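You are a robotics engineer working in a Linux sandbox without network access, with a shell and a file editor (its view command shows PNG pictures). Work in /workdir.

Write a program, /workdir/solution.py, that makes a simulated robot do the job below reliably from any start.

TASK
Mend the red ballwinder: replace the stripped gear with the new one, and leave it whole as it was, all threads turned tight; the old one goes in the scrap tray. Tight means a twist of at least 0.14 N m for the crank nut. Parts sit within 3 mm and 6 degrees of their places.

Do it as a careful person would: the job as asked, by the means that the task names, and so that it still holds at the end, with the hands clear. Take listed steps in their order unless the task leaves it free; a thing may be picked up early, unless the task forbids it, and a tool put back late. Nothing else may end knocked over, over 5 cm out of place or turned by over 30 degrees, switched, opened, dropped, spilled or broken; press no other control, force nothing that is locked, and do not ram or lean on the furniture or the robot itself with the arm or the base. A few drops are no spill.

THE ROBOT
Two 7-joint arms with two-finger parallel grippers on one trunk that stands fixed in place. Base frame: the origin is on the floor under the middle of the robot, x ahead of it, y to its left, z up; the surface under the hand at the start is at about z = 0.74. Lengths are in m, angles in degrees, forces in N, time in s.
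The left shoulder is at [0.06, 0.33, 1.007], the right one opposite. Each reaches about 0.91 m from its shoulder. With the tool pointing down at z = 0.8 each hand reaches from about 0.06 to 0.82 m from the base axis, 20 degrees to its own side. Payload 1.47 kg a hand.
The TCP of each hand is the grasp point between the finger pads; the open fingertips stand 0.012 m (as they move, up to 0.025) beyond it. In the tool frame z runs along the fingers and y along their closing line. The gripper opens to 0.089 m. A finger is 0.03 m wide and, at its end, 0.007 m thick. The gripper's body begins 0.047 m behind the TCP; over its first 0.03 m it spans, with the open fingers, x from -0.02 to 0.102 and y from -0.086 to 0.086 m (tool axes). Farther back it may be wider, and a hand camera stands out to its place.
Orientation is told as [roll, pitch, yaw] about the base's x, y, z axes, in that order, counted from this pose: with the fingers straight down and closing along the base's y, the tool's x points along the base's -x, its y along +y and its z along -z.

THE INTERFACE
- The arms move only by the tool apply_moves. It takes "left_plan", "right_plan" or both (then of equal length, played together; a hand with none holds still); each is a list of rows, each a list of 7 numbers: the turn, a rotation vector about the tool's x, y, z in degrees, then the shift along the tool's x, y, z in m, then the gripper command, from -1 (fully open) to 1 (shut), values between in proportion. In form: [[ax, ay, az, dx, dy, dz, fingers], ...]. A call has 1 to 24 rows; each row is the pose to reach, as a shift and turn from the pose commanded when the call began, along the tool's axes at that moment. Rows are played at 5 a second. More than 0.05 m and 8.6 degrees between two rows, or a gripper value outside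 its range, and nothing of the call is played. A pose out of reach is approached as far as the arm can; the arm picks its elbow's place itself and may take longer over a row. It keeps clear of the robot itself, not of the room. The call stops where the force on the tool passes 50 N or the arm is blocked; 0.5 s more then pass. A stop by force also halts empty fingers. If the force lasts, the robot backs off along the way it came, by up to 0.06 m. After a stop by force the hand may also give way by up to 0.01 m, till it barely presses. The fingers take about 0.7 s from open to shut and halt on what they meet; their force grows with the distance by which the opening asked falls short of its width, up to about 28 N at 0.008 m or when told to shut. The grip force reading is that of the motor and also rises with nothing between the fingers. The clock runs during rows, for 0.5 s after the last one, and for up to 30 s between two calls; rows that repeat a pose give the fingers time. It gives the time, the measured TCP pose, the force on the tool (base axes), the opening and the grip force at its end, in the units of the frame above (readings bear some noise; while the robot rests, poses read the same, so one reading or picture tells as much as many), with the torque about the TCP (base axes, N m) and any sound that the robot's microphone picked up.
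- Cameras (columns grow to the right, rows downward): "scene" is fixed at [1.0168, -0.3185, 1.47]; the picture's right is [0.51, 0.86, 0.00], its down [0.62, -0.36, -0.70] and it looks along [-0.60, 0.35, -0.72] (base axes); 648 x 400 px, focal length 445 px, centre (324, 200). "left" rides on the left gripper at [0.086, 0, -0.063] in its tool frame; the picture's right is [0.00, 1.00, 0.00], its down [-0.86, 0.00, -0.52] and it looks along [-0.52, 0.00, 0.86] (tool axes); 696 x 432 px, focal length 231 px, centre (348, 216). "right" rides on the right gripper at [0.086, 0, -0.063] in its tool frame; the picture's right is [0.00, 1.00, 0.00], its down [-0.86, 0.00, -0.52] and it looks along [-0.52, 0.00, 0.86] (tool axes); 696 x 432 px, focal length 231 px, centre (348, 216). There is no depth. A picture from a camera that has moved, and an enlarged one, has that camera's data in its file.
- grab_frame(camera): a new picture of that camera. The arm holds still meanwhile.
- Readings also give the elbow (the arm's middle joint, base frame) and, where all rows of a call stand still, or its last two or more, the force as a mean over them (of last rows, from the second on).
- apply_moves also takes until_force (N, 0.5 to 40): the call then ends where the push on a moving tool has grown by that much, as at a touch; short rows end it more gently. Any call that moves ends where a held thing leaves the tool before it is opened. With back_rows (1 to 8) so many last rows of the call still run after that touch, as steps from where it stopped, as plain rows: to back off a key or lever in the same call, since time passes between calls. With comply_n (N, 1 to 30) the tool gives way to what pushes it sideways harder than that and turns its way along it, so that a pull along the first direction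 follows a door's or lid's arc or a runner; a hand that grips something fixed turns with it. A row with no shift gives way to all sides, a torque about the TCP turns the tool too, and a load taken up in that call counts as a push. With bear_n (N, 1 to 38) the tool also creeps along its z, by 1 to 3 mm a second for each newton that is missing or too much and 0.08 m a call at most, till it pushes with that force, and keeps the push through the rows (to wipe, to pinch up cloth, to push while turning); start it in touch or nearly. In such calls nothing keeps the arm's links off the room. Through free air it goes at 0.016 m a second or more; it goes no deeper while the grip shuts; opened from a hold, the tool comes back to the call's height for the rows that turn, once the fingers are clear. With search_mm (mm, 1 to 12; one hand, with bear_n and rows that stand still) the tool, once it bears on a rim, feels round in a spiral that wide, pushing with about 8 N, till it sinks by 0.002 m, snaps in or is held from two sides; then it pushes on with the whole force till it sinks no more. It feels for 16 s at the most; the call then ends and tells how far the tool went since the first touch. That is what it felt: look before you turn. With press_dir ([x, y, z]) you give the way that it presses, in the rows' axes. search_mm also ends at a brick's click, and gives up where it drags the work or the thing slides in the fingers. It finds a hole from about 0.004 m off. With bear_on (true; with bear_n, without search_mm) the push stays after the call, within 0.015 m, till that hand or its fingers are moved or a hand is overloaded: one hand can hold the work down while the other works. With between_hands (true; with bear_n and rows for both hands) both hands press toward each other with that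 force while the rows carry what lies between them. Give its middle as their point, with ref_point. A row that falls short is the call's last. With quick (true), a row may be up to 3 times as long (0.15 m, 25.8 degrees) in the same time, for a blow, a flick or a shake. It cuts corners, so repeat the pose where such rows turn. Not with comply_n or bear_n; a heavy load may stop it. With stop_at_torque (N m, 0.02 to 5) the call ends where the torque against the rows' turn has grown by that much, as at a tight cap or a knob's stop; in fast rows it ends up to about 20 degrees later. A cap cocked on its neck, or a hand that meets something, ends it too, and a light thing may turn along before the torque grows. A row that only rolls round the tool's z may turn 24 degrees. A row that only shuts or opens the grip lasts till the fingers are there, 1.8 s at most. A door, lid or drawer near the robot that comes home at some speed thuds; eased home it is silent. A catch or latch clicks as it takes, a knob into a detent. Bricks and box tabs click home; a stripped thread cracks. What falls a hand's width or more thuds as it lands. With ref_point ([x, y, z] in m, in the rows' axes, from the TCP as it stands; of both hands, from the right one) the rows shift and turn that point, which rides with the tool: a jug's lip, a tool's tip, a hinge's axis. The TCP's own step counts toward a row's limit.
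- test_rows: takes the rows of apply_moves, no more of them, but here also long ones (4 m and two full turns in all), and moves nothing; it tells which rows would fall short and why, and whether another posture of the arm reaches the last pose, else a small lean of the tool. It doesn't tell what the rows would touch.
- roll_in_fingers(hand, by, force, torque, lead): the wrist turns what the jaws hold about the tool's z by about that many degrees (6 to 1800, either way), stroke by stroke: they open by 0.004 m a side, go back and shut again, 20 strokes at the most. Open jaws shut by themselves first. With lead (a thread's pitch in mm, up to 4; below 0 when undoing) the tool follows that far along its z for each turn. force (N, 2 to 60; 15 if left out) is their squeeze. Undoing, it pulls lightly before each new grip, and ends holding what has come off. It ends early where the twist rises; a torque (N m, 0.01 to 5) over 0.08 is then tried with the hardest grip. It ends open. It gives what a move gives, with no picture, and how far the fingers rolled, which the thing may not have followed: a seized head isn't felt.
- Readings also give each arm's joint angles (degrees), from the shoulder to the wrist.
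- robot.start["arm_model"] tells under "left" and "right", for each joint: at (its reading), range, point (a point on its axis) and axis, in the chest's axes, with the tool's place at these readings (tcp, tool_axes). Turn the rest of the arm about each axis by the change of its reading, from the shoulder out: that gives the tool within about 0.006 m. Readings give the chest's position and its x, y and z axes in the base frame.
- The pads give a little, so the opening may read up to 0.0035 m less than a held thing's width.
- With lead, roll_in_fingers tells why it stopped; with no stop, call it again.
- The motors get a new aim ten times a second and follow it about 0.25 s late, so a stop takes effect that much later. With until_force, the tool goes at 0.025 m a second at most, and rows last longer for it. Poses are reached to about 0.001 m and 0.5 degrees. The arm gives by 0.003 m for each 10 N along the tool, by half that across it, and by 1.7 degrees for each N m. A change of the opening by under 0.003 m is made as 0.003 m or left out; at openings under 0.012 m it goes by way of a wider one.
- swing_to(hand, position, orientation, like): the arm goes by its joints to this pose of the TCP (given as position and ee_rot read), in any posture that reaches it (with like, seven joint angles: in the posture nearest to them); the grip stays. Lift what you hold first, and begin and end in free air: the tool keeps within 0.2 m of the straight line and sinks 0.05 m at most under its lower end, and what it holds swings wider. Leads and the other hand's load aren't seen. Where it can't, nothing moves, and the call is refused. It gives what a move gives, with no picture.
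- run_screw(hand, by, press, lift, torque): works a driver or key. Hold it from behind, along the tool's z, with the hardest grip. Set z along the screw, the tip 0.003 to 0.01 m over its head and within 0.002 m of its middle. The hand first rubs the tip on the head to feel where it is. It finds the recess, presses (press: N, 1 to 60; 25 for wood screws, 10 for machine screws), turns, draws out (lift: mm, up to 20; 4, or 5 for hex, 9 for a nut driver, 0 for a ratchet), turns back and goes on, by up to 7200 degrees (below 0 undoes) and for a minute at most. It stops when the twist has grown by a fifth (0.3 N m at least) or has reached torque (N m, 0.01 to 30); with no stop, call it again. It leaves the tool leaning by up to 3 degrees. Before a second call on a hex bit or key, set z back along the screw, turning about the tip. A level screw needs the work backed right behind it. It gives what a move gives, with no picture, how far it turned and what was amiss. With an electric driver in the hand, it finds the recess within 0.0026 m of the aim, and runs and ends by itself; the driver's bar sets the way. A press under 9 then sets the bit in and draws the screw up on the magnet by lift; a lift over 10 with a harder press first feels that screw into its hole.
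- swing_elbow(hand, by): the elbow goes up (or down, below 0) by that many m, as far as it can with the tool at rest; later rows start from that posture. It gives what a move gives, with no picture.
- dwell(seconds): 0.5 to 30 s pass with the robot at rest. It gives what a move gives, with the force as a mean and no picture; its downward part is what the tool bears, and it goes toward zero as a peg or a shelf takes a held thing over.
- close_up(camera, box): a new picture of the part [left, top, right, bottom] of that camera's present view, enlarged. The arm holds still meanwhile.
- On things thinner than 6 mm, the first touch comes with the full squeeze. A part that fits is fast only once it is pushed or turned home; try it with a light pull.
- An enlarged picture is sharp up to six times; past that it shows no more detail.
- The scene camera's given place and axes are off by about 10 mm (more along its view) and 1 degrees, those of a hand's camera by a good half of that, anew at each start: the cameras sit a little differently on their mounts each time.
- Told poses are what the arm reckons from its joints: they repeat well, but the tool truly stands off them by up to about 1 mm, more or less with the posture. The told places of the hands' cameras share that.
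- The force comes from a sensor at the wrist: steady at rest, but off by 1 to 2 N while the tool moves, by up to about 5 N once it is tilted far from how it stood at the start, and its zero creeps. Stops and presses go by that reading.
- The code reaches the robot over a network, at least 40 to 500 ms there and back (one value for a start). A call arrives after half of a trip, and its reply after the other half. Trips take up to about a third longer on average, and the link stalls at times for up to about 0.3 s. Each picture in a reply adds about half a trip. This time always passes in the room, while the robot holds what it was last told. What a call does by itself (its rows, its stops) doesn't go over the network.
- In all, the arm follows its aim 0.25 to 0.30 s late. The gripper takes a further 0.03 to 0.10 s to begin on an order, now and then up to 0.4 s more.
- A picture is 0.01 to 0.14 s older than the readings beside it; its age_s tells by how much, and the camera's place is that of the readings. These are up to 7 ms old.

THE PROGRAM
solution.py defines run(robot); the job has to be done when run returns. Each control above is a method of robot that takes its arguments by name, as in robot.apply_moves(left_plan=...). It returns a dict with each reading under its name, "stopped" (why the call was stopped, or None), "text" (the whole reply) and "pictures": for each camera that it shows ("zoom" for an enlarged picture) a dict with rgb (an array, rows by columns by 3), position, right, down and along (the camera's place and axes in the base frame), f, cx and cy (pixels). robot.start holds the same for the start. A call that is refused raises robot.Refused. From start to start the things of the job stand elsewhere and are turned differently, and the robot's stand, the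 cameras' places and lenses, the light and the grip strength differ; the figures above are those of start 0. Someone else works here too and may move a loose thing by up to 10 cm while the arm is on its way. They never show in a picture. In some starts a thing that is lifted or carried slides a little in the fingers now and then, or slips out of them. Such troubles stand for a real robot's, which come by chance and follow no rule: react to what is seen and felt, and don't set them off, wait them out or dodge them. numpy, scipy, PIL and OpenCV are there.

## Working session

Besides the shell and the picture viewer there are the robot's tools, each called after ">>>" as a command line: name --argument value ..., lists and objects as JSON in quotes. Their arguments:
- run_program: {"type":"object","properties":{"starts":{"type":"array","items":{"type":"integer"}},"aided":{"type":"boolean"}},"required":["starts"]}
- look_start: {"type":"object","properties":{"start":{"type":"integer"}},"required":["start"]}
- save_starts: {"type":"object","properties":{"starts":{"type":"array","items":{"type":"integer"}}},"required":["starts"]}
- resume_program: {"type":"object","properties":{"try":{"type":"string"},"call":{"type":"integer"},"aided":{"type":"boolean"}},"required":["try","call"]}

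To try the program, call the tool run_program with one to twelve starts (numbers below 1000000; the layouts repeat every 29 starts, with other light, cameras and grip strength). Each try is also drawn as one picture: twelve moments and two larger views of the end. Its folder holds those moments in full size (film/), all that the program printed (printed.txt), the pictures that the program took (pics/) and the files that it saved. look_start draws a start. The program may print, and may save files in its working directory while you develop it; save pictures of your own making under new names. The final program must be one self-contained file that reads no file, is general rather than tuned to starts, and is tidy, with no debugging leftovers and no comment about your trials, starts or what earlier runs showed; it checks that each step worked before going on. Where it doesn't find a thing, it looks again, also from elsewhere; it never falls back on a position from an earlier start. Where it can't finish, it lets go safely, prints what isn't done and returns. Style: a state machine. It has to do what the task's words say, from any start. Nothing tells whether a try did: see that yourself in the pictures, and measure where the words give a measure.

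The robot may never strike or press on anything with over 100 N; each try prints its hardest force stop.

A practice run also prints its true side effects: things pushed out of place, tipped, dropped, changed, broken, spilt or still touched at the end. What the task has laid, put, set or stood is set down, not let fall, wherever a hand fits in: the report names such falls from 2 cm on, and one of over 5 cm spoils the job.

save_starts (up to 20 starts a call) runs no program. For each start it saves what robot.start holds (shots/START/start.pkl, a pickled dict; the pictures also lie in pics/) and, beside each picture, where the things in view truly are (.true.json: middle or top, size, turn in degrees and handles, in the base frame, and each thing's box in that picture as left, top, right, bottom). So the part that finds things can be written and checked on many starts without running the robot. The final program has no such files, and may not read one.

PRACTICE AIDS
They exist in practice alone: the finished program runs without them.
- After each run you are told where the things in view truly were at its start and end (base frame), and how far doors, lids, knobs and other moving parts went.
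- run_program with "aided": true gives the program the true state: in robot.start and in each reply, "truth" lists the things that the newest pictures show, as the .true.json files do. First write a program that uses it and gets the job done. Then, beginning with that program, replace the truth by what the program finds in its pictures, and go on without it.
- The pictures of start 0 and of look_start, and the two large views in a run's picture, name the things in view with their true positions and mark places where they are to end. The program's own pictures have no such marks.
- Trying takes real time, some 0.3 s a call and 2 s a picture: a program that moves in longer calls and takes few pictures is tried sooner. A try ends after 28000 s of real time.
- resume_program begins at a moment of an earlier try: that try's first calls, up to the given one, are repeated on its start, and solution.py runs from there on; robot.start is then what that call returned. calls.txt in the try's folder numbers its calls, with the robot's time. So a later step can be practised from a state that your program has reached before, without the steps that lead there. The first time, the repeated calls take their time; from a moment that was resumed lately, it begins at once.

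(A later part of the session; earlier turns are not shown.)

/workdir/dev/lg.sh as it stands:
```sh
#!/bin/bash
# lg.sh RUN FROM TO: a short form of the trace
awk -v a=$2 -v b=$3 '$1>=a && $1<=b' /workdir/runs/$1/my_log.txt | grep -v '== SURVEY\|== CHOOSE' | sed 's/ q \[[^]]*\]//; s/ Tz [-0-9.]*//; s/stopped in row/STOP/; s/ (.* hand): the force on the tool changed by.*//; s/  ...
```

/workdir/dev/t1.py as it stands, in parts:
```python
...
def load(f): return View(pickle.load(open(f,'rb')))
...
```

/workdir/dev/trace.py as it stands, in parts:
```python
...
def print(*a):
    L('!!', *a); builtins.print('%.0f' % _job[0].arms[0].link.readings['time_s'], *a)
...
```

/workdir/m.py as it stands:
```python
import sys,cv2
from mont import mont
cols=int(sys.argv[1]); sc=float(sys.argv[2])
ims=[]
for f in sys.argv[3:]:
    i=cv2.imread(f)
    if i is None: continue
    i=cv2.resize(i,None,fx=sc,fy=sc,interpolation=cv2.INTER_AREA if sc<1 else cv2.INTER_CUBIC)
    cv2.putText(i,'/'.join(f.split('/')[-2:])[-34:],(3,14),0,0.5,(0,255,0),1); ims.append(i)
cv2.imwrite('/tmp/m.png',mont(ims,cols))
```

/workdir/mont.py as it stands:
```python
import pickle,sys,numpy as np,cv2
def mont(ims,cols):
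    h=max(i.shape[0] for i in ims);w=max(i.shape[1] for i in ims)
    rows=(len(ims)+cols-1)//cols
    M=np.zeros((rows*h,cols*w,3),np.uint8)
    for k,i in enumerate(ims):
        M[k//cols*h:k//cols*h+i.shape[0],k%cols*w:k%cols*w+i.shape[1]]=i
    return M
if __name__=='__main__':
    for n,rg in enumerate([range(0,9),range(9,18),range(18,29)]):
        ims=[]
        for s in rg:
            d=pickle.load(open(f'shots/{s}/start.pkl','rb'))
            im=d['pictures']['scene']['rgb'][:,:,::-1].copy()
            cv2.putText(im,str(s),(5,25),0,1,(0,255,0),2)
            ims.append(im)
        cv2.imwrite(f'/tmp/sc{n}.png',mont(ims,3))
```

```bash
cd /workdir && echo "--- 10"; dev/lg.sh 012_start10 590 712 | head -90
```

```text
--- 10
 590.2 apply r 5 [662.0 10.2 863.5] yaw -54.7 lean (0.2 -0.1) w 43.6 F [-0.6, 0.4, -0.1] 
 590.2 pic 082 right [662.0 10.2 863.5] yaw -54.7 lean (0.2 -0.1)
 590.2 recognise winder 0.742 [661.9 11.0 739.9] yaw 36.0 lean (-0.0 -0.0)
 590.2 fit 082 crank 7 0.750
 590.2 fit 082 guard 4 0.908
 590.2 stack True [661.9 11.0 739.9] yaw 36.0 lean (-0.0 -0.0)
 590.2 crank [-0.3 0.6 0.8] yaw 0.9 lean (5.0 0.9) True
 590.2 guard [-0.2 -0.3 0.2] yaw -0.2 lean (0.1 0.1) True
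 590.2 == PICK nut ['new gear', 'guard', 'crank']
 590.2 grip right [0.0 0.0 -30.0] yaw 45.0 lean (0.0 0.0) -> winder
 593.8 apply r 11 [540.0 -0.7 819.8] yaw -45.1 lean (-0.3 0.0) w 43.6 F [-0.7, 0.5, 0.0] 
 594.8 apply r 1 [540.0 -0.6 819.8] yaw -45.1 lean (-0.3 0.0) w 37.6 F [-0.7, 0.5, 0.2] 
 594.8 pic 083 right [540.0 -0.6 819.8] yaw -45.1 lean (-0.3 0.0)
 594.8 fit 083 nut 3 0.649
 594.8 recognise nut 0.649 [540.5 -0.4 739.3] yaw -0.0 lean (-0.4 -0.7)
 594.8 grip right [0.0 0.0 -30.0] yaw 45.0 lean (0.0 0.0) -> winder
 596.1 apply r 1 [539.7 -0.1 799.3] yaw -45.1 lean (-0.4 -0.5) w 37.6 F [-0.8, 0.3, 0.0] 
 598.8 apply r 10 {'uf': 5} [539.8 -0.7 768.6] yaw -45.1 lean (-0.4 -0.5) w 37.6 F [-0.7, 0.4, 0.1] 
 599.6 apply r 1 [540.8 -1.0 769.7] yaw -45.1 lean (-0.4 -0.5) w 37.6 F [-0.7, 0.5, 0.1] 
 600.4 apply r 1 [539.3 0.5 769.6] yaw -45.1 lean (-0.4 -0.5) w 37.6 F [-0.7, 0.3, 0.0] 
 601.4 apply r 1 [541.0 -0.3 769.1] yaw -45.1 lean (-0.4 -0.5) w 37.6 F [-0.6, 0.4, 0.0] 
 602.2 apply r 1 [539.7 -0.5 770.0] yaw -45.1 lean (-0.4 -0.5) w 37.6 F [-0.7, 0.6, 0.0] 
 603.1 apply r 1 [540.5 0.4 768.6] yaw -45.1 lean (-0.4 -0.5) w 37.6 F [-0.8, 0.4, 0.2] 
 603.9 apply r 1 [540.8 -0.7 768.7] yaw -45.1 lean (-0.4 -0.5) w 37.6 F [-0.8, 0.1, 0.3] 
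 604.8 apply r 1 [539.8 -0.4 770.0] yaw -45.1 lean (-0.4 -0.5) w 37.6 F [-0.8, 0.3, 0.2] 
 605.9 apply r 1 [539.5 0.3 769.9] yaw -45.1 lean (-0.4 -0.5) w 25.6 F [-0.8, 0.3, 0.1] 
 607.4 apply r 4 [539.6 -0.1 795.0] yaw -45.1 lean (-0.4 -0.5) w 0.0 F [-0.7, 0.5, -0.1] STOP 4 (right hand): the held thing left the tool; the commanded pose is now the measured one
 607.4 !! PICK: the right hand was stopped: STOP 4 (right hand): the held thing left the tool; the commanded pose is now the measured one
 607.4 == RECOVER nut ['new gear', 'guard', 'crank']
 608.7 apply r 1 [539.6 -0.1 794.9] yaw -45.1 lean (-0.4 -0.5) w 38.0 F [-0.8, 0.5, 0.0] 
 609.9 apply r 3 [539.3 -0.5 814.6] yaw -45.1 lean (-0.4 -0.5) w 38.0 F [-0.5, 0.3, 0.3] 
 609.9 == SEARCH nut ['new gear', 'guard', 'crank']
 613.6 apply r 15 [539.4 -0.7 959.5] yaw -45.1 lean (0.1 -0.0) w 38.0 F [-0.6, 0.4, -0.6] 
 613.6 pic 084 right [539.4 -0.7 959.5] yaw -45.1 lean (0.1 -0.0)
 613.6 pic 085 right [539.4 -0.7 959.5] yaw -45.1 lean (0.1 -0.0)
 613.6 fit 085 nut 3 0.726
 613.6 recognise nut 0.726 [538.1 -0.8 739.9] yaw -0.0 lean (-1.1 -0.8)
 613.6 == PICK nut ['new gear', 'guard', 'crank']
 613.6 grip right [0.0 0.0 -30.0] yaw 45.0 lean (0.0 0.0) -> winder
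 617.8 apply r 15 [537.3 0.6 819.6] yaw -45.1 lean (-0.9 -0.9) w 38.0 F [-0.6, 0.0, -0.1] 
 618.7 apply r 1 [537.3 0.6 819.6] yaw -45.1 lean (-0.9 -0.9) w 38.0 F [-0.6, 0.2, -0.1] 
 618.7 pic 086 right [537.3 0.6 819.6] yaw -45.1 lean (-0.9 -0.9)
 618.7 fit 086 nut 3 0.617
 618.7 recognise nut 0.617 [538.3 -0.9 739.6] yaw -0.0 lean (-0.1 -0.7)
 618.7 grip right [0.0 0.0 -30.0] yaw 45.0 lean (0.0 0.0) -> winder
 619.9 apply r 1 [537.3 -1.2 799.5] yaw -45.1 lean (-0.1 -0.8) w 38.0 F [-1.0, 0.3, -0.1] 
 622.7 apply r 11 {'uf': 5} [538.0 -0.9 769.1] yaw -45.1 lean (-0.1 -0.7) w 38.0 F [-0.6, 0.3, 0.1] 
 624.0 apply r 1 [538.0 -0.9 769.2] yaw -45.1 lean (-0.1 -0.7) w 25.6 F [-0.6, 0.1, 0.4] 
 625.4 apply r 4 [538.0 -0.9 794.7] yaw -45.1 lean (-0.1 -0.7) w 25.6 F [-0.8, 0.3, -0.7] 
 625.4 pic 087 right [538.0 -0.9 794.7] yaw -45.1 lean (-0.1 -0.7)
 625.4 fit 087 nut 45 0.599
 625.4 held nut [0.5 0.3 -29.8] yaw 45.0 lean (-0.7 0.2)
 625.4 == FIT nut ['new gear', 'guard', 'crank']
 628.6 apply r 12 [654.2 -3.8 847.3] yaw -39.3 lean (0.5 -0.4) w 0.0 F [-0.3, 0.5, 0.1] STOP 10 (right hand): the held thing left the tool; the commanded pose is now the measured one
 628.6 !! FIT: the right hand was stopped: STOP 10 (right hand): the held thing left the tool; the commanded pose is now the measured one
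 628.6 == RECOVER nut ['new gear', 'guard', 'crank']
 629.9 apply r 1 [654.5 -4.1 846.9] yaw -39.3 lean (0.4 -0.3) w 38.0 F [-0.4, 0.6, 0.0] 
 631.2 apply r 3 [653.9 -3.4 867.8] yaw -39.3 lean (0.4 -0.5) w 38.0 F [-0.8, 0.1, -0.3] 
 631.2 == SEARCH nut ['new gear', 'guard', 'crank']
 634.0 apply r 11 [644.1 -9.9 958.9] yaw -39.3 lean (1.5 -2.6) w 38.0 F [-0.7, 0.2, -0.4] 
 634.0 pic 088 right [644.1 -9.9 958.9] yaw -39.3 lean (1.5 -2.6)
 634.0 pic 089 right [644.1 -9.9 958.9] yaw -39.3 lean (1.5 -2.6)
 634.0 fit 089 nut 3 0.453
 634.0 recognise nut 0.453 [576.6 -29.9 739.0] yaw -0.2 lean (-9.6 -1.3)
 634.0 pic 090 right [644.1 -9.9 958.9] yaw -39.3 lean (1.5 -2.6)
 634.0 fit 090 nut 3 0.000
 634.0 recognise nut 0.000 [676.0 10.8 742.7] yaw 0.0 lean (-6.5 -12.7)
 634.0 pic 091 right [644.1 -9.9 958.9] yaw -39.3 lean (1.5 -2.6)
 634.0 fit 091 nut 3 0.000
 634.0 recognise nut 0.000 [724.6 72.9 740.9] yaw -0.0 lean (-6.0 4.1)
 639.8 apply r 21 [644.9 -9.4 960.1] yaw -169.5 lean (1.3 -2.8) w 38.0 F [-0.6, 0.3, -0.2] 
 639.8 pic 092 right [644.9 -9.4 960.1] yaw -169.5 lean (1.3 -2.8)
 639.8 pic 093 right [644.9 -9.4 960.1] yaw -169.5 lean (1.3 -2.8)
 639.8 fit 093 nut 3 0.510
 639.8 recognise nut 0.000 [571.9 -29.1 726.2] yaw -0.0 lean (2.1 -9.8)
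 639.8 pic 094 right [644.9 -9.4 960.1] yaw -169.5 lean (1.3 -2.8)
 639.8 fit 094 nut 3 0.000
 639.8 recognise nut 0.000 [672.9 -42.0 719.7] yaw 0.0 lean (-6.3 5.2)
 639.8 pic 095 right [644.9 -9.4 960.1] yaw -169.5 lean (1.3 -2.8)
 639.8 fit 095 nut 3 0.000
 639.8 recognise nut 0.000 [641.6 -20.1 744.3] yaw -0.0 lean (-6.4 15.3)
 644.2 swing r 0 [379.2 -360.1 1076.7] yaw -55.1 lean (0.0 -0.2) w 38.0 F [-0.9, 0.2, 0.1] 
 645.8 swing l 0 [499.9 168.9 1019.6] yaw 0.1 lean (-0.1 0.1) w 66.4 F [-0.5, 0.2, 0.8] 
 647.1 apply l 3 [500.2 171.1 1020.5] yaw 0.1 lean (-0.1 0.1) w 66.4 F [-0.4, 0.1, 0.9] 
 647.1 pic 096 left [500.2 171.1 1020.5] yaw 0.1 lean (-0.1 0.1)
 647.1 pic 097 left [500.2 171.1 1020.5] yaw 0.1 lean (-0.1 0.1)
 647.1 fit 097 nut 3 0.523
 647.1 recognise nut 0.000 [582.3 -35.1 726.2] yaw -0.1 lean (-2.5 -4.5)
 647.1 pic 098 left [500.2 171.1 1020.5] yaw 0.1 lean (-0.1 0.1)
 647.1 fit 098 nut 3 0.000
```

```bash
cd /workdir && dev/lg.sh 012_start1 300 345 | head -50; dev/lg.sh 012_start12 380 410 | head -40; python3 m.py 2 1 runs/012_start10/my_089.jpg runs/012_start10/my_093.jpg runs/012_start20/my_038.jpg runs/012_start20/my_048.jpg runs/012_start10/my_087.jpg runs/012_start10/my_086.jpg
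```

```text
 319.8 roll_ l 0 {'by': -800, 'force': 22, 'lead': -1.25, 'torque': 0.5} [688.5 104.4 845.0] yaw -144.1 lean (0.7 0.2) w 26.0 F [-0.4, -0.3, 0.0] fingers rolled: -695.0 | strokes: 7 | stopped: it has 
 319.8 pic 031 left [688.5 104.4 845.0] yaw -144.1 lean (0.7 0.2)
 319.8 fit 031 nut 45 0.593
 319.8 held nut [1.2 -0.0 -31.9] yaw 45.0 lean (0.6 -0.5)
 322.2 apply l 3 {'uf': 10} [689.0 104.2 853.8] yaw -144.1 lean (0.7 0.2) w 0.0 F [-0.3, -0.6, 0.7] STOP 3 (left hand): the held thing left the tool; the commanded pose is now the measured one
 322.2 !! UNSCREW: the nut slipped out of the fingers
 322.2 == RECOVER nut ['old gear', 'guard', 'crank']
 323.6 apply l 1 [689.0 104.2 854.1] yaw -144.1 lean (0.7 0.2) w 38.0 F [-0.5, -0.5, 0.3] 
 323.6 == SEARCH nut ['old gear', 'guard', 'crank']
 327.1 apply l 12 [688.1 104.1 960.2] yaw -144.1 lean (0.2 0.0) w 38.0 F [-0.1, 0.0, 0.6] 
 327.1 pic 032 left [688.1 104.1 960.2] yaw -144.1 lean (0.2 0.0)
 327.1 pic 033 left [688.1 104.1 960.2] yaw -144.1 lean (0.2 0.0)
 327.1 fit 033 nut 3 0.000
 327.1 recognise nut 0.000 [721.1 77.7 715.4] yaw -0.0 lean (-3.2 7.7)
 327.1 pic 034 left [688.1 104.1 960.2] yaw -144.1 lean (0.2 0.0)
 327.1 fit 034 nut 3 0.000
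 327.1 recognise nut 0.000 [679.2 103.5 750.2] yaw 0.0 lean (-8.2 0.3)
 327.1 pic 035 left [688.1 104.1 960.2] yaw -144.1 lean (0.2 0.0)
 327.1 fit 035 nut 3 0.000
 327.1 recognise nut 0.000 [663.1 82.2 726.1] yaw 0.0 lean (2.4 -7.7)
 334.1 apply l 21 [687.6 104.3 959.7] yaw 85.9 lean (-0.2 0.0) w 38.0 F [-0.4, -0.3, 0.5] 
 334.1 pic 036 left [687.6 104.3 959.7] yaw 85.9 lean (-0.2 0.0)
 334.1 pic 037 left [687.6 104.3 959.7] yaw 85.9 lean (-0.2 0.0)
 334.1 fit 037 nut 3 0.000
 334.1 recognise nut 0.000 [685.7 119.1 742.7] yaw -0.0 lean (5.4 -5.8)
 334.1 pic 038 left [687.6 104.3 959.7] yaw 85.9 lean (-0.2 0.0)
 334.1 fit 038 nut 3 0.000
 334.1 recognise nut 0.000 [742.3 119.1 731.7] yaw -0.0 lean (-4.6 15.1)
 334.1 pic 039 left [687.6 104.3 959.7] yaw 85.9 lean (-0.2 0.0)
 334.1 fit 039 nut 3 0.000
 334.1 recognise nut 0.000 [688.9 82.9 719.5] yaw 0.0 lean (12.2 -2.1)
 340.2 apply l 16 [499.5 170.3 1020.3] yaw -0.0 lean (-0.1 -0.2) w 38.0 F [-0.4, -0.9, 0.3] 
 340.2 pic 040 left [499.5 170.3 1020.3] yaw -0.0 lean (-0.1 -0.2)
 340.2 pic 041 left [499.5 170.3 1020.3] yaw -0.0 lean (-0.1 -0.2)
 340.2 fit 041 nut 3 0.000
 340.2 recognise nut 0.000 [758.6 91.4 746.8] yaw -0.0 lean (4.8 -10.1)
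 340.2 pic 042 left [499.5 170.3 1020.3] yaw -0.0 lean (-0.1 -0.2)
 340.2 fit 042 nut 3 0.000
 340.2 recognise nut 0.000 [583.8 430.3 723.8] yaw -0.0 lean (-3.5 -3.0)
 340.2 pic 043 left [499.5 170.3 1020.3] yaw -0.0 lean (-0.1 -0.2)
 340.2 fit 043 nut 3 0.200
 340.2 recognise nut 0.200 [726.3 -80.6 746.7] yaw -0.0 lean (-8.6 6.8)
 344.4 swing l 0 [380.1 360.0 1077.1] yaw 55.5 lean (0.1 0.0) w 38.0 F [-0.7, -0.5, -0.4] 
 381.0 apply l 1 [667.5 -15.5 847.0] yaw 20.3 lean (-0.0 -0.9) w 44.1 F [0.1, 0.1, -0.7] 
 384.1 apply l 11 {'uf': 5} [668.1 -15.8 817.6] yaw 20.3 lean (-0.1 -0.9) w 44.1 F [0.0, 0.6, -0.3] 
 385.1 apply l 1 [668.0 -14.9 817.8] yaw 20.3 lean (-0.1 -0.9) w 44.1 F [0.1, 0.4, -0.2] 
 386.2 apply l 1 [666.2 -13.9 817.2] yaw 20.3 lean (-0.0 -0.9) w 44.1 F [-0.1, 0.4, -0.2] 
 387.2 apply l 1 [667.9 -15.0 818.0] yaw 20.3 lean (-0.1 -1.0) w 44.1 F [0.2, 0.7, -0.5] 
 388.4 apply l 1 [667.2 -14.0 817.2] yaw 20.3 lean (-0.0 -0.9) w 44.1 F [0.0, 0.8, -0.2] 
 389.6 apply l 1 [667.1 -14.2 817.2] yaw 20.3 lean (-0.1 -0.9) w 32.0 F [0.0, 0.6, -0.2] 
 389.6 pic 035 left [667.1 -14.2 817.2] yaw 20.3 lean (-0.1 -0.9)
 389.6 fit 035 crank 45 0.719
 389.6 held crank [-0.2 0.2 -30.4] yaw 90.4 lean (0.6 6.0)
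 392.0 apply l 2 {'uf': 10} [665.6 -15.0 820.5] yaw 20.1 lean (1.6 -5.7) w 32.0 F [-2.8, 3.6, 0.0] 
 393.9 apply l 8 {'uf': 10} [666.3 -16.9 847.1] yaw 20.1 lean (1.4 -5.8) w 0.0 F [-0.2, 0.7, -0.2] STOP 7 (left hand): the held thing left the tool; the commanded pose is now the measured one
 393.9 !! PICK: the crank slipped out of the fingers
 393.9 == RECOVER crank ['old gear', 'guard']
 395.4 apply l 1 [666.4 -17.0 847.1] yaw 20.1 lean (1.4 -5.8) w 44.1 F [0.1, 0.6, -0.2] 
 396.8 apply l 3 [666.0 -16.6 867.3] yaw 20.1 lean (1.4 -5.8) w 44.1 F [0.2, 0.5, -0.2] 
 396.8 == SEARCH crank ['old gear', 'guard']
 400.0 apply l 11 [658.9 -10.5 959.9] yaw 21.0 lean (-1.4 -2.7) w 44.1 F [0.0, 0.3, 0.1] 
 400.0 pic 036 left [658.9 -10.5 959.9] yaw 21.0 lean (-1.4 -2.7)
 400.0 pic 037 left [658.9 -10.5 959.9] yaw 21.0 lean (-1.4 -2.7)
 400.0 fit 037 crank 3 0.398
 400.0 recognise crank 0.000 [537.3 7.8 701.3] yaw -79.4 lean (9.4 -9.4)
 400.0 pic 038 left [658.9 -10.5 959.9] yaw 21.0 lean (-1.4 -2.7)
 400.0 fit 038 crank 3 0.108
 400.0 recognise crank 0.108 [677.1 -5.1 746.7] yaw 113.7 lean (-7.8 16.2)
 400.0 pic 039 left [658.9 -10.5 959.9] yaw 21.0 lean (-1.4 -2.7)
 400.0 fit 039 crank 3 0.249
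 400.0 recognise crank 0.000 [652.3 -66.6 736.2] yaw -159.2 lean (-10.2 -10.9)
 407.9 apply l 21 [658.6 -10.6 959.7] yaw 151.1 lean (-1.3 -2.7) w 44.1 F [0.0, 0.3, -0.5] 
 407.9 pic 040 left [658.6 -10.6 959.7] yaw 151.1 lean (-1.3 -2.7)
 407.9 pic 041 left [658.6 -10.6 959.7] yaw 151.1 lean (-1.3 -2.7)
 407.9 fit 041 crank 3 0.279
 407.9 recognise crank 0.000 [517.9 6.9 706.1] yaw -84.7 lean (7.4 8.2)
 407.9 pic 042 left [658.6 -10.6 959.7] yaw 151.1 lean (-1.3 -2.7)
 407.9 fit 042 crank 3 0.000
 407.9 recognise crank 0.000 [595.1 114.8 735.8] yaw -142.4 lean (-19.6 -11.0)
 407.9 pic 043 left [658.6 -10.6 959.7] yaw 151.1 lean (-1.3 -2.7)
 407.9 fit 043 crank 3 0.303
 407.9 recognise crank 0.303 [666.4 -3.8 748.0] yaw 99.5 lean (3.7 9.1)
```

View /tmp/m.png

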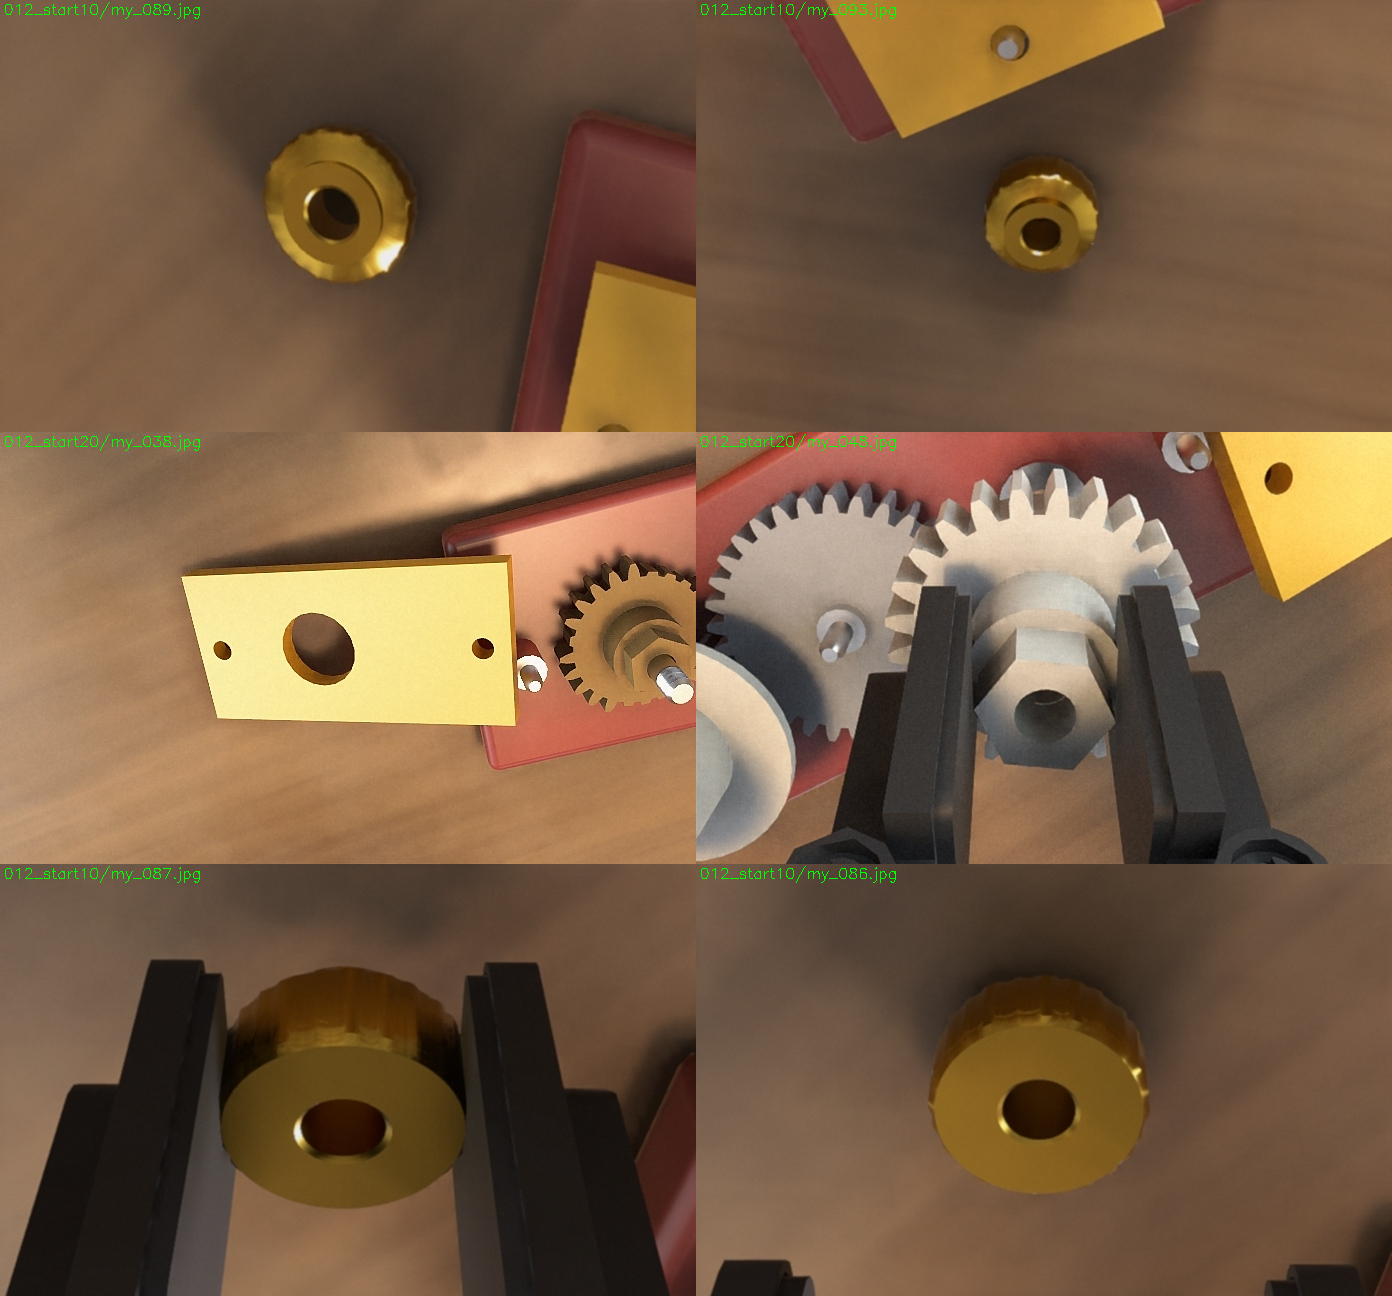

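```bash
cd /workdir && dev/lg.sh 012_start12 0 32 | grep -v 'apply\|swing' | head -24; dev/lg.sh 012_start16 617 632 | grep -v 'apply\|swing' | tail -12; grep -n 'recognise nut' runs/012_start16/my_log.txt | head -2; dev/lg.sh 012_start6 60 100 | grep -v 'apply\|swing\| fit ' | grep -A6 'UNSCREW nut' | head -12; python3 - <<'EOF'
import pickle
st=pickle.load(open('/workdir/shots/0/start.pkl','rb'))
m=st['arm_model']['left']
for k,v in m.items():
    if k=='joints':
        for j in v: print(j)
    else: print(k,v)
print([j['range'] for j in st['arm_model']['right']['joints']])
d=pickle.load(open('/workdir/runs/012_start12/my_036.pkl','rb'))
print([t for t in d['truth'] if 'crank' in t['name']][0])
EOF
python3 m.py 2 1 runs/012_start12/my_036.jpg runs/012_start1/my_032.jpg
```

```text
 5.5 pic 001 left [500.2 170.1 1020.7] yaw 0.1 lean (0.0 0.0)
 5.5 pic 002 left [500.2 170.1 1020.7] yaw 0.1 lean (0.0 0.0)
 5.5 fit 002 winder 3 0.559
 5.5 recognise winder 0.559 [661.8 -13.3 728.3] yaw 109.7 lean (0.0 0.0)
 14.8 pic 003 left [677.5 33.3 923.2] yaw 14.1 lean (0.2 0.0)
 14.8 fit 003 winder 3 0.662
 14.8 recognise winder 0.662 [662.0 -12.5 734.1] yaw 109.9 lean (0.0 0.0)
 20.0 pic 004 left [643.2 -28.3 898.2] yaw 98.5 lean (-0.1 -0.0)
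 20.0 fit 004 winder 3 0.630
 20.0 recognise winder 0.630 [666.9 -19.0 733.2] yaw 110.0 lean (-0.0 0.0)
 25.5 pic 005 left [672.3 25.1 912.3] yaw -166.6 lean (-0.1 -0.1)
 25.5 fit 005 winder 3 0.471
 25.5 recognise winder 0.471 [672.7 -15.1 734.2] yaw 110.5 lean (-0.0 -0.0)
 25.5 !! SURVEY: the winder isn't where it was
 25.5 == RECOVER None ['old gear', 'guard', 'crank', 'nut']
 30.6 pic 006 left [651.7 -6.9 959.9] yaw -169.9 lean (-1.6 -2.7)
 30.6 pic 007 left [651.7 -6.9 959.9] yaw -169.9 lean (-1.6 -2.7)
 30.6 recognise winder 0.715 [674.5 -16.1 734.9] yaw 109.9 lean (-0.0 -0.0)
 617.6 grip right [0.0 0.0 -30.0] yaw 75.0 lean (0.0 0.0) -> winder
 623.0 pic 076 right [479.1 40.8 819.5] yaw -88.3 lean (-0.6 -0.7)
 623.0 fit 076 nut 3 0.000
 623.0 recognise nut 0.000 [480.5 40.0 739.6] yaw -13.3 lean (-0.4 -0.7)
 623.0 !! PICK: the nut isn't where it was
 623.0 == RECOVER nut ['new gear', 'guard', 'crank']
 625.9 == SEARCH nut ['new gear', 'guard', 'crank']
 629.5 pic 077 right [480.1 40.1 960.9] yaw -88.8 lean (-0.0 0.1)
 629.5 pic 078 right [480.1 40.1 960.9] yaw -88.8 lean (-0.0 0.1)
 629.5 recognise nut 0.791 [512.4 124.1 740.7] yaw -0.0 lean (0.5 -4.1)
 629.5 == PICK nut ['new gear', 'guard', 'crank']
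 629.5 grip right [0.0 0.0 -30.0] yaw 90.0 lean (0.0 0.0) -> winder
268:  359.9    recognise nut 0.693 [480.5 40.0 739.6] yaw -13.3 lean (-0.4 -0.7)
551:  623.0    recognise nut 0.000 [480.5 40.0 739.6] yaw -13.3 lean (-0.4 -0.7)
 82.0 == UNSCREW nut ['old gear', 'guard', 'crank', 'nut']
 82.0 !! UNSCREW: no way to grip the nut
 82.0 == RECOVER nut ['old gear', 'guard', 'crank', 'nut']
 83.9 == SEARCH nut ['old gear', 'guard', 'crank', 'nut']
 83.9 == UNSCREW nut ['old gear', 'guard', 'crank', 'nut']
 83.9 !! UNSCREW: no way to grip the nut
 83.9 == RECOVER nut ['old gear', 'guard', 'crank', 'nut']
 84.9 == SEARCH nut ['old gear', 'guard', 'crank', 'nut']
 84.9 == UNSCREW nut ['old gear', 'guard', 'crank', 'nut']
 84.9 !! UNSCREW: no way to grip the nut
 84.9 == RECOVER nut ['old gear', 'guard', 'crank', 'nut']
 85.8 == SEARCH nut ['old gear', 'guard', 'crank', 'nut']
at [49.78, -16.04, -11.44, 110.65, -3.16, 85.09, -140.93]
range [[-175.0, 175.0], [-116.0, 118.0], [-175.0, 175.0], [-3.0, 181.0], [-175.0, 175.0], [-95.0, 178.0], [-175.0, 175.0]]
point [[0.06, 0.33, 0.0], [0.06, 0.33, 0.0], [0.0077, 0.3918, 0.2816], [0.0476, 0.3608, 0.2958], [0.3205, 0.145, 0.3437], [0.3205, 0.145, 0.3437], [0.3795, 0.0971, 0.2467]]
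axis [[0.0, 0.0, -1.0], [0.7636, 0.6457, 0.0], [0.1785, -0.211, -0.9611], [0.6253, 0.7785, -0.0548], [-0.7738, 0.6276, 0.0854], [0.6299, 0.7767, 0.0001], [-0.0002, 0.0, 1.0]]
slides [False, False, False, False, False, False, False]
tcp [0.3795, 0.0971, 0.0969]
tool_axes [[-1.0, -0.0005, -0.0002], [-0.0005, 1.0, 0.0], [0.0002, 0.0, -1.0]]Traceback (most recent call last):
  File "<stdin>", line 8, in <module>
KeyError: 'joints'
```

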